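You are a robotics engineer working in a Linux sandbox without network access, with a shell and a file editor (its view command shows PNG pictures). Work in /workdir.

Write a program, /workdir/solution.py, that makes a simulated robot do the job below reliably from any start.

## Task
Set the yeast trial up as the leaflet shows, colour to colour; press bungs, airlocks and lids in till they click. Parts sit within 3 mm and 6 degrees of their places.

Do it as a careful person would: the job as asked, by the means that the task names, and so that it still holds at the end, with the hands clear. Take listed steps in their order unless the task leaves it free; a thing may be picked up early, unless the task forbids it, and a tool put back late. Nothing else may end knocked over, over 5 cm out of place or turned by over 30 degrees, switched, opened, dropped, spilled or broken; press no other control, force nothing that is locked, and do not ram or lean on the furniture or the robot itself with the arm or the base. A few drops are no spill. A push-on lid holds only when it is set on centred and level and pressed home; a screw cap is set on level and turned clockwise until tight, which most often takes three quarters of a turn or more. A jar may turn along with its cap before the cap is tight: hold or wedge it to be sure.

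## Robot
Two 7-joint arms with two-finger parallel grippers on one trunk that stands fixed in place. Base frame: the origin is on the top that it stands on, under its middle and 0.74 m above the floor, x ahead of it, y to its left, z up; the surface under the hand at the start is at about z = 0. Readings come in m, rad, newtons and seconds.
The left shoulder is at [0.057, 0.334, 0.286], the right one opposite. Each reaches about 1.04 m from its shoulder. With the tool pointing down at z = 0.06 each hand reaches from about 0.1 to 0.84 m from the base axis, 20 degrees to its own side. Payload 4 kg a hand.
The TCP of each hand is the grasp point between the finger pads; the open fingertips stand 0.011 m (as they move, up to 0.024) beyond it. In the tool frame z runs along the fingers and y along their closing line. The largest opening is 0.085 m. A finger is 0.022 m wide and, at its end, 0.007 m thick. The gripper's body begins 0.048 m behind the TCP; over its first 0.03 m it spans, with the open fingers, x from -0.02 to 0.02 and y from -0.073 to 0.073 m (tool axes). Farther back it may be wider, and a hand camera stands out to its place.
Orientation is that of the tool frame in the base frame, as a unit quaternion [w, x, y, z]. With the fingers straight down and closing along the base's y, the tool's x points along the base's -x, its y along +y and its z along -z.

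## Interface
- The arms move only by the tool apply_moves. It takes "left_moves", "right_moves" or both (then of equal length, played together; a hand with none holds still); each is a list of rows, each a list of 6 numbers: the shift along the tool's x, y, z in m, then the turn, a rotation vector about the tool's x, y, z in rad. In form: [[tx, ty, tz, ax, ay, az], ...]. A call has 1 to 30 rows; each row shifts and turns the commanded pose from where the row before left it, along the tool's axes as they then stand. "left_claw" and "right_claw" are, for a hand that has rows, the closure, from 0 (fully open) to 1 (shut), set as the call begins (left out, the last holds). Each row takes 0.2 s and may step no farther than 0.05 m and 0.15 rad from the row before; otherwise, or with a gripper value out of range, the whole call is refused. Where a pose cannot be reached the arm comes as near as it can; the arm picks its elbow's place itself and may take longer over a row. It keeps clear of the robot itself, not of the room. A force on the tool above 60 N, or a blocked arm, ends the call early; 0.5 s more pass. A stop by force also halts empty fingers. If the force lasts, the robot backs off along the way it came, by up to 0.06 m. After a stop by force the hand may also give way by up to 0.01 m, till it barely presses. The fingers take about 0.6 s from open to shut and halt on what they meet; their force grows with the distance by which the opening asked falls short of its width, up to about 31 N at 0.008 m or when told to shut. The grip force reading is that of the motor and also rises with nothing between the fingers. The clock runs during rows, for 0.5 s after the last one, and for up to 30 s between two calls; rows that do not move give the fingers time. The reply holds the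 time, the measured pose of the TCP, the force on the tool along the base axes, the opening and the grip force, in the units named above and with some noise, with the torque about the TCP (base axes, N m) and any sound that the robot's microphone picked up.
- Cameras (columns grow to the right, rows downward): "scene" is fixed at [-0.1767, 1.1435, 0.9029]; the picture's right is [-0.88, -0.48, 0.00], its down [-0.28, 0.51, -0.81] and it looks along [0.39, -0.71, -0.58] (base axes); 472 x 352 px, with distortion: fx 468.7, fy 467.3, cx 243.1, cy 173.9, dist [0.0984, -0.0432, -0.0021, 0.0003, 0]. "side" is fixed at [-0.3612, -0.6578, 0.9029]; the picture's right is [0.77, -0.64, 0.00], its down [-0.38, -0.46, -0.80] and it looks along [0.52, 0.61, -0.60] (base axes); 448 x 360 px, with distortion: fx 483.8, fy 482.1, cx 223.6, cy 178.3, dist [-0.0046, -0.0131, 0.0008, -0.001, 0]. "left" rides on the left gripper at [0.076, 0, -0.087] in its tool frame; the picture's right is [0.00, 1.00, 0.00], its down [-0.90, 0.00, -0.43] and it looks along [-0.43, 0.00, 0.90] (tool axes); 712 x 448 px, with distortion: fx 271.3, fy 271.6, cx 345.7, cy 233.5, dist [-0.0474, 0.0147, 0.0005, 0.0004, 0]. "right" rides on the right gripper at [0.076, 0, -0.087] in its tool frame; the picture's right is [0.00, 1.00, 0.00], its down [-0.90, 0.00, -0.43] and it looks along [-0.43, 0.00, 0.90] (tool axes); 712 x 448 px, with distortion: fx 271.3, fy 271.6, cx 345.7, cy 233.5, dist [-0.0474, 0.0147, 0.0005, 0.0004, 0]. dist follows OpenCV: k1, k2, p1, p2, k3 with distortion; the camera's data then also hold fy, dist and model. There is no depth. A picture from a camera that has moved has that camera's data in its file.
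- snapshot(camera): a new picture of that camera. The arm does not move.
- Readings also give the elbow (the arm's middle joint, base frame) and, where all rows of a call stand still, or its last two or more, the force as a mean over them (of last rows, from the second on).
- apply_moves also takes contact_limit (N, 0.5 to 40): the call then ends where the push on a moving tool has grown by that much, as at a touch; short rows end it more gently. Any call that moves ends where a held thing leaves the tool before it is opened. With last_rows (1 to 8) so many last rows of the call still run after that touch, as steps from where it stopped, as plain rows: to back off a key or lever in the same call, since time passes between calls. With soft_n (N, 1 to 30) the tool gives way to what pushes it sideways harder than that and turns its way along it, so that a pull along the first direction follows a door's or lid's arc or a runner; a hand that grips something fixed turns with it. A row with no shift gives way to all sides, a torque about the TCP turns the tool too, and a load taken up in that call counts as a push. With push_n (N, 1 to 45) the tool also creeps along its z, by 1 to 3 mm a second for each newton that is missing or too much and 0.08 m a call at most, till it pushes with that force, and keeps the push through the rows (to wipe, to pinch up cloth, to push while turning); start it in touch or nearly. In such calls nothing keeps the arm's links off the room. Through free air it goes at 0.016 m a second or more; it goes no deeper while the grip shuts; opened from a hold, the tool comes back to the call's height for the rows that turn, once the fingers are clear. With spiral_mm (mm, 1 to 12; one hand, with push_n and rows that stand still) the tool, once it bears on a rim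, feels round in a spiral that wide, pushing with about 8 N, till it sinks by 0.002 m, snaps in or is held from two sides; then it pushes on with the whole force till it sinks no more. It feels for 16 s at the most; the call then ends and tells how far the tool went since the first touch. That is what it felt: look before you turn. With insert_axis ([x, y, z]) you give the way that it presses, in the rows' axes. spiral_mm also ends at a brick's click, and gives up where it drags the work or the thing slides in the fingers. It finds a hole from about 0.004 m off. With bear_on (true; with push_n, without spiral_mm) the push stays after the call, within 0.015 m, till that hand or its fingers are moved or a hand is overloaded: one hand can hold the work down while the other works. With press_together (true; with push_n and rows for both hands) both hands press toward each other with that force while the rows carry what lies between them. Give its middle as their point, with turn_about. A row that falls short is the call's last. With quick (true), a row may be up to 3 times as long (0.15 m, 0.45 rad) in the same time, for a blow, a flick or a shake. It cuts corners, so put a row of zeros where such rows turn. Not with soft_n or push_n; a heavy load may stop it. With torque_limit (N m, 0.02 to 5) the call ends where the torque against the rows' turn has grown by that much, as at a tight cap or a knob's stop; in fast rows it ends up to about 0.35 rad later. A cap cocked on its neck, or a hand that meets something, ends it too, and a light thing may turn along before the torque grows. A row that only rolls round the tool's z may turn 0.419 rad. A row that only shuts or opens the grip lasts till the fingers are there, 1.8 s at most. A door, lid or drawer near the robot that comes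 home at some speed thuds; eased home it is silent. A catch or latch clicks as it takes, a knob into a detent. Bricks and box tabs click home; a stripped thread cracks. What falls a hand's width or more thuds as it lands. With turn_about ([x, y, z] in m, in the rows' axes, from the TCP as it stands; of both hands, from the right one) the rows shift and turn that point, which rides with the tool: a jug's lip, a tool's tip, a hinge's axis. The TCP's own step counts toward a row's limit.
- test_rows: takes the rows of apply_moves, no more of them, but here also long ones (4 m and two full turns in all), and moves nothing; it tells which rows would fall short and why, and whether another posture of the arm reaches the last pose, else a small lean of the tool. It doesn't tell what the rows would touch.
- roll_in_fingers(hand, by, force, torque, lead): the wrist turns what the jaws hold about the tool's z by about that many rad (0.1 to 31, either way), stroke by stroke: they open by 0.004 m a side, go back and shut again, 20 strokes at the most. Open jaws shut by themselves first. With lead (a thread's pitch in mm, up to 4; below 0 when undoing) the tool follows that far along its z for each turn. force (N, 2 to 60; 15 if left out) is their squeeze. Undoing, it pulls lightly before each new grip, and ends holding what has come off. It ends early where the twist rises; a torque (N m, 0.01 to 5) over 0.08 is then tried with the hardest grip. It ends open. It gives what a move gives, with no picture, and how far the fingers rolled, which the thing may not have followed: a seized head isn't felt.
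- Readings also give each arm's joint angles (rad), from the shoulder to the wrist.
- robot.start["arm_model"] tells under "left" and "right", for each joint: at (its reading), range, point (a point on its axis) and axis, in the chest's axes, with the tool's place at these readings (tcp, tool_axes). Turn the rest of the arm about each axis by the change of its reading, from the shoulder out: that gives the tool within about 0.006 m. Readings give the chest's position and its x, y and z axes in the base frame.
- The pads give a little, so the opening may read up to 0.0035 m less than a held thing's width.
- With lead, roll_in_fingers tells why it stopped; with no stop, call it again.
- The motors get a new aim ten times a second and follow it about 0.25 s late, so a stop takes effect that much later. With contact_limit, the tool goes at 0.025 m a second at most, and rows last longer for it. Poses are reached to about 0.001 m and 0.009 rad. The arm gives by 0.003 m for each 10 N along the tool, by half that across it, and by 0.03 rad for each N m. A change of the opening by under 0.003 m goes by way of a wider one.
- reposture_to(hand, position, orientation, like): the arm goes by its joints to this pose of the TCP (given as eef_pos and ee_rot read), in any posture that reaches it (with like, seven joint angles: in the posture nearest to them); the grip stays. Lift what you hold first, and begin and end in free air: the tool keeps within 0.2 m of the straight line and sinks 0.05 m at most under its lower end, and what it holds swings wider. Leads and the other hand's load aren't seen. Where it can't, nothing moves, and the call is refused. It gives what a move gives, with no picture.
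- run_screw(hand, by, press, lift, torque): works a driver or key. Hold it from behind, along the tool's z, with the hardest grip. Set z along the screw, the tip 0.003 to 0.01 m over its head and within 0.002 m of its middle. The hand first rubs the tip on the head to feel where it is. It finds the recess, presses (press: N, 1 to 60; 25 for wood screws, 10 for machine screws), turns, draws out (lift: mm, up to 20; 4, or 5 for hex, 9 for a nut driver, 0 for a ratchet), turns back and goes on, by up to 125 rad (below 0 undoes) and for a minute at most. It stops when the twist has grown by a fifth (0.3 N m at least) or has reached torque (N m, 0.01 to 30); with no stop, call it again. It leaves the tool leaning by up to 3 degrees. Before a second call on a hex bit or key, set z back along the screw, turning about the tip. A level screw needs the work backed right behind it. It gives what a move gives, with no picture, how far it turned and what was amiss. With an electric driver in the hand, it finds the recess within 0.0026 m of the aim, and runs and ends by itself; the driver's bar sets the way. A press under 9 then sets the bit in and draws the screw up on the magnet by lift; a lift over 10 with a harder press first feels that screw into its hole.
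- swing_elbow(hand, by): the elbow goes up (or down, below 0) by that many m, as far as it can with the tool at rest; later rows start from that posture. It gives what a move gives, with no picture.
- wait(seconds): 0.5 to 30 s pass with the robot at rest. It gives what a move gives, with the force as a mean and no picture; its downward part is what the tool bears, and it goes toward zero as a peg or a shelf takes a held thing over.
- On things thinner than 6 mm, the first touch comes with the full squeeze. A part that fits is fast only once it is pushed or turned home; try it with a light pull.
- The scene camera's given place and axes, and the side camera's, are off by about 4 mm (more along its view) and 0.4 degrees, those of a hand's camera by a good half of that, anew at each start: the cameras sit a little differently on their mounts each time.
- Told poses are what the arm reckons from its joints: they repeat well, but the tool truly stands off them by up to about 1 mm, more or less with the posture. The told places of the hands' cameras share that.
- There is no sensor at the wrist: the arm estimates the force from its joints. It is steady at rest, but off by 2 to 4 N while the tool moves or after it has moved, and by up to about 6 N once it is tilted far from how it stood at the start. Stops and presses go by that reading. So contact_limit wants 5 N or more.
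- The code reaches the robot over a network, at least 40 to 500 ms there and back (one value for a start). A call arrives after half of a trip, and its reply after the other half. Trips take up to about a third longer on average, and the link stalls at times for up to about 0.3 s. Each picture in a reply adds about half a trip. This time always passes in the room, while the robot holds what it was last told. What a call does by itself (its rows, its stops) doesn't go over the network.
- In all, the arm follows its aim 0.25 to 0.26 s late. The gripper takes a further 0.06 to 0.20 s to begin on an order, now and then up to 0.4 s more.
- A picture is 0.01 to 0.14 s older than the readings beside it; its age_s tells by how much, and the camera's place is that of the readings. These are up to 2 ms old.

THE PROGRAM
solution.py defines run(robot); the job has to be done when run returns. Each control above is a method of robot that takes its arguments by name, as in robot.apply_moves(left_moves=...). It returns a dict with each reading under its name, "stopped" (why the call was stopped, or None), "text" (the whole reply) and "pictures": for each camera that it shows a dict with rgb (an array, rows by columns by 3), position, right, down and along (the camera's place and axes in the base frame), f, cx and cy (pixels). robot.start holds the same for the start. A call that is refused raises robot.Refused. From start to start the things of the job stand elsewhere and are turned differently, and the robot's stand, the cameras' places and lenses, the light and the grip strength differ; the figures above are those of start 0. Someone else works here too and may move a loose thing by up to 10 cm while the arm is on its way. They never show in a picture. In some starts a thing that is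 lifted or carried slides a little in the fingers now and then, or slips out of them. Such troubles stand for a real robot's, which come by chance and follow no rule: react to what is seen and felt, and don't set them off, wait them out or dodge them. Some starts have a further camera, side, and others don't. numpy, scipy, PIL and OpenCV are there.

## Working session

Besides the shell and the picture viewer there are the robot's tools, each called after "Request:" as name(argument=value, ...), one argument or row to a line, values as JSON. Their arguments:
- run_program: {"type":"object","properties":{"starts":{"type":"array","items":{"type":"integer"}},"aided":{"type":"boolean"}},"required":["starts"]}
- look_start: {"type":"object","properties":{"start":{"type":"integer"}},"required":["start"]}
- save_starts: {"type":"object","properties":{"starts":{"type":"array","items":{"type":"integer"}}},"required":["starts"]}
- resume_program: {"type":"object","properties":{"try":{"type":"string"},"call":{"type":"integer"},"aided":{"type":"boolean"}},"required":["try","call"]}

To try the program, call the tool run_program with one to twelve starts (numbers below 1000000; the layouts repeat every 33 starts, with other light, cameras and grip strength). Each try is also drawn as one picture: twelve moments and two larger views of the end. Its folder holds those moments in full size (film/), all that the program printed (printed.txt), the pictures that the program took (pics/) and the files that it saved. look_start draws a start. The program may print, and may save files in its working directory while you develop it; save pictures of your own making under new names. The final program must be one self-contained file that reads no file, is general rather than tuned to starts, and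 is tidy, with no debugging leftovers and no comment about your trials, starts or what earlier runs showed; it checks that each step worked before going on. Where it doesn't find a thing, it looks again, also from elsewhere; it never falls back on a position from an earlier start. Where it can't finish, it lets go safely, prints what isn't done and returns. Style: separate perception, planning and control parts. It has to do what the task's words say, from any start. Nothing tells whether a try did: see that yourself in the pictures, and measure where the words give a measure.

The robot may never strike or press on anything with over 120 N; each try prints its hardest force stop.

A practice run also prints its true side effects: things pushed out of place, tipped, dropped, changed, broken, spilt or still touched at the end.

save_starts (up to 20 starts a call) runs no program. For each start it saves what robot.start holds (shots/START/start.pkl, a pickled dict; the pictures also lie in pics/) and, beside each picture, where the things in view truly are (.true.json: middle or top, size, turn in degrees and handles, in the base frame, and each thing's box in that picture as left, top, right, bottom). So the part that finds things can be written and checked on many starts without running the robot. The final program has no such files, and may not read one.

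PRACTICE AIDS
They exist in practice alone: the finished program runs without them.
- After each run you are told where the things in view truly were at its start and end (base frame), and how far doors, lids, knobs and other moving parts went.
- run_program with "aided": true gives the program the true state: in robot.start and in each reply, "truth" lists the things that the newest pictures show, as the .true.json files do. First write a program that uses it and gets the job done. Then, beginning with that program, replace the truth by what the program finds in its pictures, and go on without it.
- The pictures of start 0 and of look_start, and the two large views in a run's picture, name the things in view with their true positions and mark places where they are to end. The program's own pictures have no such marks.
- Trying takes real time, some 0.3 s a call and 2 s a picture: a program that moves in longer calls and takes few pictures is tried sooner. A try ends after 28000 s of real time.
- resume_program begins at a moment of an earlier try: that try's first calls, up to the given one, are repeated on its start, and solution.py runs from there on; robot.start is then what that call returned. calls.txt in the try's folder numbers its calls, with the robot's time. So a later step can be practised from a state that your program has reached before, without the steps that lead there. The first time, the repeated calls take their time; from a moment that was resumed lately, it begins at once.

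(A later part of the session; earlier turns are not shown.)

View /workdir/dev/a.png

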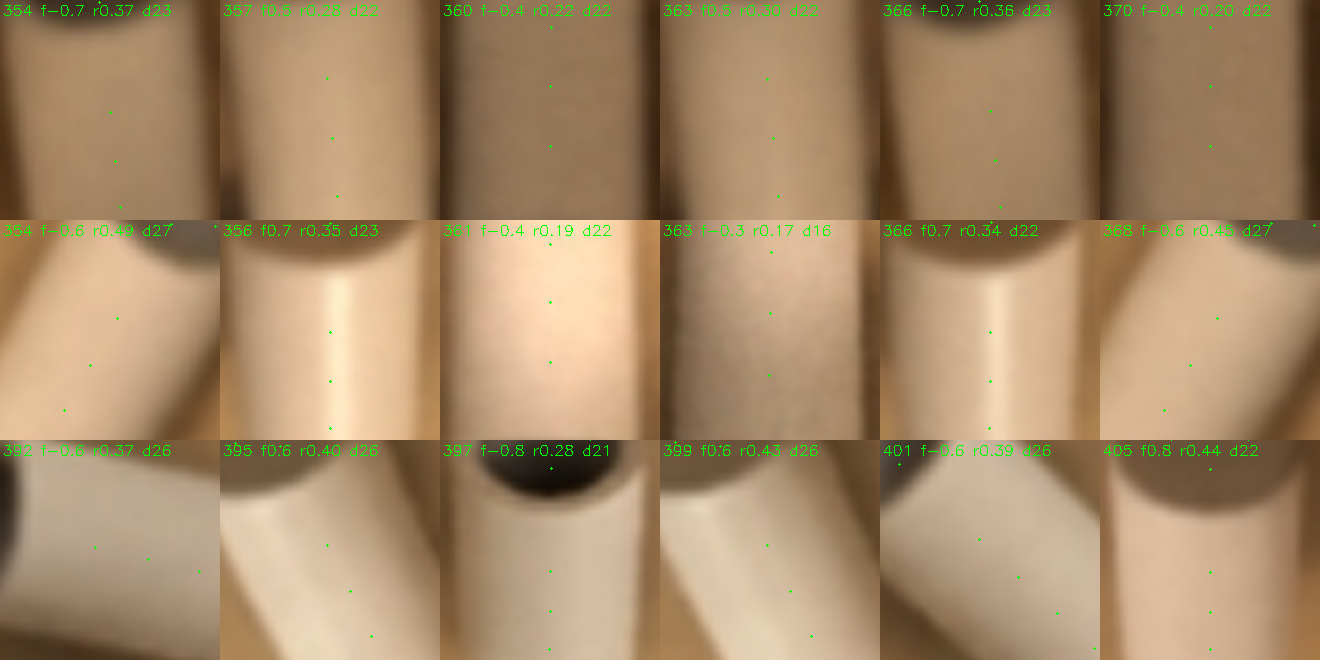

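```bash
cd /workdir; wc -l src/*; cat src/a_geometry.py src/a2_model.py src/a3_scene.py
```

```text
   151 src/a2_model.py
    57 src/a3_scene.py
   197 src/a_geometry.py
   205 src/b1_pictures.py
   383 src/b2_finding.py
   139 src/b3_eyes.py
   128 src/c1_kinematics.py
   462 src/c2_planner.py
   228 src/d2_hands.py
   201 src/d_control.py
   248 src/e_job.py
  2399 total
"""Set up the yeast trial: bottles, bungs, airlocks, bells and lids, colour to colour.

The file has five parts: geometry and the model of the workplace, perception,
planning, control, and the job itself.  Lengths are in metres and poses are
4 x 4 matrices in the base frame.  A part's frame has its origin at the end that
points down in the finished trial, and its z axis points to the other end.
"""
import functools
import heapq
import itertools
from dataclasses import dataclass, field, replace

import cv2
import numpy as np

# =============================================================================
# Geometry
# =============================================================================

X, Y, Z = np.eye(3)
HANDS = ("left", "right")


def other_hand(hand):
    return HANDS[1 - HANDS.index(hand)]


def norm(v):
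    return np.linalg.norm(v, axis=-1)


def unit(v):
    v = np.asarray(v, float)
    return v / np.maximum(norm(v), 1e-12)[..., None]


def dot(a, b):
    return np.sum(a * b, axis=-1)


def heading(angle):
    return np.stack([np.cos(angle), np.sin(angle), np.zeros_like(angle)], axis=-1)


def frame(origin, z=Z, x=None):
    """Pose(s) with this origin and z axis, and an x axis as near to x as can be."""
    z = unit(z)
    if x is None:
        x = np.where(np.abs(z[..., :1]) < 0.9, X, Y)
    origin, z, x = np.broadcast_arrays(np.asarray(origin, float), z, x)
    x = unit(x - z * dot(x, z)[..., None])
    pose = np.zeros(origin.shape[:-1] + (4, 4))
    pose[..., :3, :] = np.stack([x, np.cross(z, x), z, origin], axis=-1)
    pose[..., 3, 3] = 1
    return pose


def invert(pose):
    return np.linalg.inv(pose)


def transform(pose, points):
    return points @ np.swapaxes(pose[..., :3, :3], -1, -2) + pose[..., None, :3, 3]


def shifted(pose, by):
    """The pose moved along the base axes."""
    out = np.array(pose)
    out[..., :3, 3] += by
    return out


def backed(pose, distance):
    """The pose drawn back along its own z axis."""
    return shifted(pose, -distance * pose[..., :3, 2])


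def turned(pose, by, about):
    """The pose turned by a rotation vector about a point, both in the base frame."""
    rotation = rotation_matrix(by)
    out = np.array(pose)
    out[..., :3, :3] = rotation @ pose[..., :3, :3]
    out[..., :3, 3] = about + (rotation @ (pose[..., :3, 3] - about)[..., None])[..., 0]
    return out


def spins(count):
    """Evenly spaced turns about the z axis."""
    return frame(np.zeros(3), Z, heading(np.arange(count) * 2 * np.pi / count))


def rotation_matrix(vector):
    angle = norm(vector)[..., None, None]
    skew = np.cross(np.eye(3), unit(vector)[..., None, :])
    return np.eye(3) + np.sin(angle) * skew + (1 - np.cos(angle)) * skew @ skew


def rotation_vector(r):
    v = 0.5 * np.stack([r[..., 2, 1] - r[..., 1, 2], r[..., 0, 2] - r[..., 2, 0],
                        r[..., 1, 0] - r[..., 0, 1]], axis=-1)
    return unit(v) * np.arctan2(norm(v), 0.5 * (np.trace(r, axis1=-2, axis2=-1) - 1))[..., None]


def separation(a, b):
    """Distance and angle between two poses."""
    turn = np.swapaxes(a[..., :3, :3], -1, -2) @ b[..., :3, :3]
    return norm(a[..., :3, 3] - b[..., :3, 3]), norm(rotation_vector(turn))


def angle_between(a, b):
    return np.arctan2(norm(np.cross(a, b)), dot(a, b))


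def motion(old, new, point):
    """The least motion that takes a point on the z axis of one pose, and that axis, to the other's."""
    start, end = (transform(pose, point[None])[0] for pose in (old, new))
    turn = unit(np.cross(old[:3, 2], new[:3, 2])) * angle_between(old[:3, 2], new[:3, 2])
    return shifted(turned(np.eye(4), turn, start), end - start)


def line(a, b, step, turn=0.14):
    """Poses on the straight way from a (left out) to b."""
    distance, angle = separation(a, b)
    count = int(max(1, np.ceil(distance / step), np.ceil(angle / turn)))
    share = np.arange(1, count + 1)[:, None] / count
    spin = rotation_vector(a[:3, :3].T @ b[:3, :3])
    poses = np.tile(a, (count, 1, 1))
    poses[:, :3, :3] = a[:3, :3] @ rotation_matrix(share * spin)
    poses[:, :3, 3] += share * (b[:3, 3] - a[:3, 3])
    return poses


@dataclass
class Solid:
    """A box, or a cylinder along its z axis, given by its middle and half sizes."""
    pose: np.ndarray
    half: tuple
    round: bool = False

    @classmethod
    def box(cls, pose, low, high):
        low, high = np.array(low), np.array(high)
        return cls(pose @ frame((low + high) / 2), tuple((high - low) / 2))

    @classmethod
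    def rod(cls, a, b, radius):
        a, b = np.asarray(a, float), np.asarray(b, float)
        return cls(frame((a + b) / 2, b - a), (radius, radius, norm(b - a) / 2), True)

    def hull(self):
        """Points on its edges, close enough together to stand for it in a picture."""
        across, along = np.linspace(-1, 1, 9), np.linspace(-1, 1, 25)
        if self.round:
            ring = heading(np.arange(16) * np.pi / 8)
            points = (ring + along[:, None, None] * Z).reshape(-1, 3)
        else:
            points = np.array([np.roll([a, b, t], k) for a in (-1, 1) for b in (-1, 1)
                               for t in across for k in range(3)])
        return transform(self.pose, points * self.half)

    def distance(self, points):
        local = np.abs((points - self.pose[:3, 3]) @ self.pose[:3, :3])
        if self.round:
            local[..., 0] = local[..., 1] = np.hypot(local[..., 0], local[..., 1])
        over = (local - self.half)[..., int(self.round):]
        return norm(np.maximum(over, 0)) + np.minimum(over.max(axis=-1), 0)

    def hides(self, eye, points):
        """Which of the points lie behind it, seen from the eye."""
        start = (eye - self.pose[:3, 3]) @ self.pose[:3, :3]
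        ways = (points - eye) @ self.pose[:3, :3] + 1e-12
        ends = np.array([(sign * np.array(self.half) - start) / ways for sign in (-1, 1)])
        enter, leave = ends.min(axis=0).max(axis=-1), ends.max(axis=0).min(axis=-1)
        if self.round:
            square = dot(ways[:, :2], ways[:, :2])
            middle = -(ways[:, :2] @ start[:2]) / square
            chord = middle ** 2 - (start[:2] @ start[:2] - self.half[0] ** 2) / square
            chord = np.sqrt(np.maximum(chord, 0))
            enter, leave = np.maximum(enter, middle - chord), np.minimum(leave, middle + chord)
        return np.maximum(enter, 0) < np.minimum(leave, 0.99)


def clearance(centres, radii, solids, enough=0.03):
    """Smallest gap between each set of spheres (..., k, 3) and the solids."""
    points = centres.reshape(-1, 3)
    radii = np.broadcast_to(radii, centres.shape[:-1]).ravel()
    gaps = np.full(len(points), enough)
    squares = dot(points, points)
    for solid in solids if len(points) else ():
        middle = solid.pose[:3, 3]
        reach = norm(np.array(solid.half)) + enough + radii
        near = np.flatnonzero(squares - 2 * points @ middle + middle @ middle < reach ** 2)
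        if len(near):
            gaps[near] = np.minimum(gaps[near], solid.distance(points[near]) - radii[near])
    return gaps.reshape(centres.shape[:-1]).min(axis=-1)


# =============================================================================
# The parts and the workplace
# =============================================================================

COLOURS = ("red", "yellow", "blue")
STEPS = ("bottle", "bung", "airlock", "bell", "lid")
CARRIERS = {"bung": "bottle", "airlock": "bung", "bell": "airlock", "lid": "airlock"}


class Shape:
    """A body of revolution.  The profile runs from the foot to the top as (height, radius,
    surface of the next stretch) in mm; a surface is "tint", "label", "clear" or "hole"."""

    def __init__(self, profile, blocks, seat, depth):
        self.heights, self.radii = np.array([row[:2] for row in profile], float).T / 1000
        self.surfaces = np.array([row[2] for row in profile[:-1]])
        self.length, self.radius = self.heights[-1], self.radii.max()
        self.long = bool(self.length > 0.05)
        self.blocks = np.array(blocks) / 1000    # cylinders around it: from, to, radius
        self.seat = seat / 1000                  # its foot over the bottle's, once it is home
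        self.depth = depth / 1000                # how far it goes into what carries it
        self.normals = unit(np.stack([np.diff(self.heights), -np.diff(self.radii)], axis=1))

    def solids(self, pose):
        return [Solid.rod(*transform(pose, np.outer([low, high], Z)), radius)
                for low, high, radius in self.blocks]

    def spheres(self, pose):
        """Spheres that fill it, and points on its rims as spheres of no size."""
        ring, rows = heading(np.arange(12) * np.pi / 6), []
        for low, high, radius in self.blocks:
            rows += [(*(radius * way + height * Z), 0) for way in ring for height in (low, high)]
            if high - low > 2 * radius:
                heights = np.linspace(low + radius, high - radius, 2 + int((high - low - 2 * radius) / (0.7 * radius)))
                rows += [(0, 0, height, radius) for height in heights]
        rows = np.array(rows)
        return np.hstack([transform(pose, rows[:, :3]), rows[:, 3:]])


SHAPES = {
    "bottle": Shape([(0, 0, "juice"), (0, 27, "juice"), (4, 28, "juice"), (40, 28.3, "label"),
                     (74.5, 28.3, "juice"), (86, 28, "clear"), (95.5, 25.3, "clear"), (103.5, 21, "clear"),
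                     (114, 16.2, "clear"), (135, 16.2, "clear"), (135, 0, "")],
                    blocks=[(0, 94, 28), (94, 108, 25), (108, 135, 16.5)], seat=0, depth=30),
    "bung": Shape([(0, 0, "tint"), (0, 10.2, "tint"), (30, 13.5, "tint"), (30, 4.3, "hole"),
                   (30, 0, "")],
                  blocks=[(0, 30, 13.5)], seat=119, depth=16),
    "airlock": Shape([(0, 0, "tint"), (0, 3.7, "tint"), (20, 3.7, "tint"), (20, 7.4, "tint"),
                      (24.5, 7.4, "tint"), (31, 15.87, "tint"), (37, 15.87, "clear"), (88, 15.87, "clear"),
                      (88, 0, "")],
                     blocks=[(0, 20, 4), (20, 27, 10), (27, 88, 16)], seat=129, depth=20),
    "bell": Shape([(0, 0, "clear"), (0, 9.8, "clear"), (36, 9.8, "clear"), (36, 0, "")],
                  blocks=[(0, 36, 10)], seat=166, depth=22),
    "lid": Shape([(0, 0, "tint"), (0, 18.8, "tint"), (13, 18.8, "tint"), (13, 0, "")],
                 blocks=[(0, 13, 19)], seat=207, depth=10),
}


@dataclass(eq=False)
class Part:
    kind: str
    colour: str
    pose: np.ndarray
    placed: str = None                           # the colour of the stack that it is fitted into
    views: list = field(default_factory=list)    # pictures that show it where it now is

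    @property
    def shape(self):
        return SHAPES[self.kind]

    @property
    def axis(self):
        return self.pose[:3, 2]

    @property
    def middle(self):
        return self.pose[:3, 3] + self.axis * self.shape.length / 2

    @property
    def top(self):
        return self.pose[:3, 3] + self.axis * self.shape.length

    @property
    def lies(self):
        return abs(self.axis[2]) < 0.6

    @property
    def leans(self):
        """Whether it neither stands nor lies level."""
        return 0.16 < abs(self.axis[2]) < 0.99

    def solids(self):
        return self.shape.solids(self.pose)


class Bench:
    """The fixed furniture, in the frame of the bottle holder: x away from the robot."""

    BOARD_TOP, HOLE_FLOOR, HOLDER_TOP = 0.012, 0.020, 0.050
    HOLE_PITCH, HOLE_RADIUS = 0.092, 0.0295
    BOARD = (-0.225, -0.43, -0.05), (0.105, 0.43, BOARD_TOP)
    TABLE = (-0.47, -0.6, -0.05), (0.33, 0.6, 0.0)

    def __init__(self, pose):
        self.pose = pose
        self.ground = Solid.box(pose, (-1, -1.5, -0.2), (0.4, 1.5, 0.0))
        self.board = Solid.box(pose, *self.BOARD)
        self.table = Solid.box(pose, *self.TABLE)
        self.holder = Solid.box(pose, (-0.046, -0.145, 0), (0.046, 0.145, self.HOLDER_TOP))
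        self.sockets = [Solid.box(pose, (0.027, y - 0.013, 0), (0.053, y + 0.013, 0.035))
                        for y in (-0.2, -0.28, -0.36)]
        leaflet = pose @ frame([0.122, 0, 0.1], [0.193, 0, 0.265], X)
        self.stand = [Solid.box(pose, (0.121, -0.237, 0.087), (0.33, 0.237, 0.104)),
                      Solid.box(pose, (0.132, 0.217, 0), (0.33, 0.233, 0.09)),
                      Solid.box(pose, (0.132, -0.233, 0), (0.33, -0.217, 0.09)),
                      Solid.box(leaflet, (-0.006, -0.237, 0.005), (0.025, 0.237, 0.345))]
        self.room = [Solid.box(pose, (0.32, -1.5, 0), (0.6, 1.5, 1.5)),         # wall
                     Solid.box(pose, (0.11, -1.5, 0.65), (0.6, -0.11, 1.5)),    # shelves on it
                     Solid.box(pose, (-0.5, -1.5, 0), (0.6, -0.605, 0.2))]      # next worktop
        self.furniture = [self.holder, *self.sockets, *self.stand]

    def solids(self):
        return [self.ground, self.board, *self.furniture, *self.room]

    def hole(self, index):
        """Pose of a bottle that stands in a hole; they count from the left."""
        return self.pose @ frame([0, (1 - index) * self.HOLE_PITCH, self.HOLE_FLOOR])

    def height(self, points):
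        """Height of the table, or the board on it, under these points."""
        return np.where(self.board.distance(points * [1, 1, 0]) < 0, self.BOARD_TOP, 0.0)

    def off_board(self, points):
        """How far these points are outside the board's edge, and the way away from it."""
        gap, ahead, left = (self.board.distance(points * [1, 1, 0] + 1e-4 * way) for way in (0 * Z, X, Y))
        return gap, unit(np.stack([ahead - gap, left - gap, 0 * gap], axis=-1))


CAMERA_POST = [Solid.rod([0, 0, 0], [0, 0, 0.055], 0.054),
               Solid.box(np.eye(4), (-0.115, -0.03, 0.05), (0.058, 0.03, 0.12)),
               Solid.rod([-0.01, 0, 0.12], [-0.2, 0, 0.75], 0.03)]

FULL_OPENING = 0.085
CAMERA_MOUNT = frame([0.0757, 0, -0.0875], [-0.4303, 0, 0.9027], Y)


def fingertip_reach(opening):
    """How far the fingertips stand beyond the TCP; the fingers close on an arc."""
    return np.sqrt(0.05715 ** 2 - (opening / 2 - 0.0051) ** 2) - 0.0322


class Scene:
    """What is known of the workplace."""

    # Until the bench is found: a layer of parts, and a leaflet and shelves all along the wall.
    UNSEEN = [Solid.box(np.eye(4), (0.08, -1, -0.1), (1, 1, 0.16)),
              Solid.box(np.eye(4), (0.46, -1.5, 0.65), (1, 0.1, 1.5)),
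              Solid.box(frame([0.44, 0, 0.1], [0.193, 0, 0.265], X), (0, -1, 0), (0.3, 1, 0.35)),
              Solid.box(np.eye(4), (0.66, -1.5, 0), (1, 1.5, 1.5))]

    def __init__(self):
        self.bench = None
        self.order = COLOURS    # of the holes, from the left
        self.parts = []
        self.doubted = []       # parts that may be something else, while they are sought elsewhere
        self.ghosts = []        # solids to be kept clear of that are no known part

    def solids(self, but=()):
        if self.bench is None:
            return list(self.UNSEEN)
        parts = [part for part in self.parts + self.doubted if part not in but]
        return self.bench.solids() + self.ghosts + [solid for part in parts for solid in part.solids()]

    def loose(self, kind=None):
        return [part for part in self.parts if not part.placed and kind in (None, part.kind)]

    def missing(self, kind):
        """The colours of the parts of this kind whose place isn't known; bells have none."""
        known = [part.colour for part in self.parts if part.kind == kind]
        return [None] * (3 - len(known)) if kind == "bell" else [colour for colour in COLOURS if colour not in known]

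    def fitted(self, kind, colour):
        return next((part for part in self.parts if (part.kind, part.placed) == (kind, colour)), None)

    def carrier(self, kind, colour):
        """The part that this one is fitted into; None for a bottle."""
        return self.fitted(CARRIERS.get(kind), colour)

    def mouth(self, kind, colour):
        """The middle of the opening that takes this part."""
        if kind == "bottle":
            return self.bench.hole(self.order.index(colour))[:3, 3] + SHAPES[kind].depth * Z
        return self.carrier(kind, colour).top

    def seat(self, kind, colour):
        """Where this part is when the hand lets go of it."""
        return frame(self.mouth(kind, colour) - SHAPES[kind].depth * Z)

    def stack(self, point):
        """The fitted parts under a point."""
        return [part for part in self.parts if part.placed and norm((part.middle - point)[:2]) < 0.03]

    def finished_stacks(self):
        """The room that the trial takes up once it is complete."""
        return [solid for index in range(3) for shape in SHAPES.values()
                for solid in shape.solids(shifted(self.bench.hole(index), shape.seat * Z))]
```

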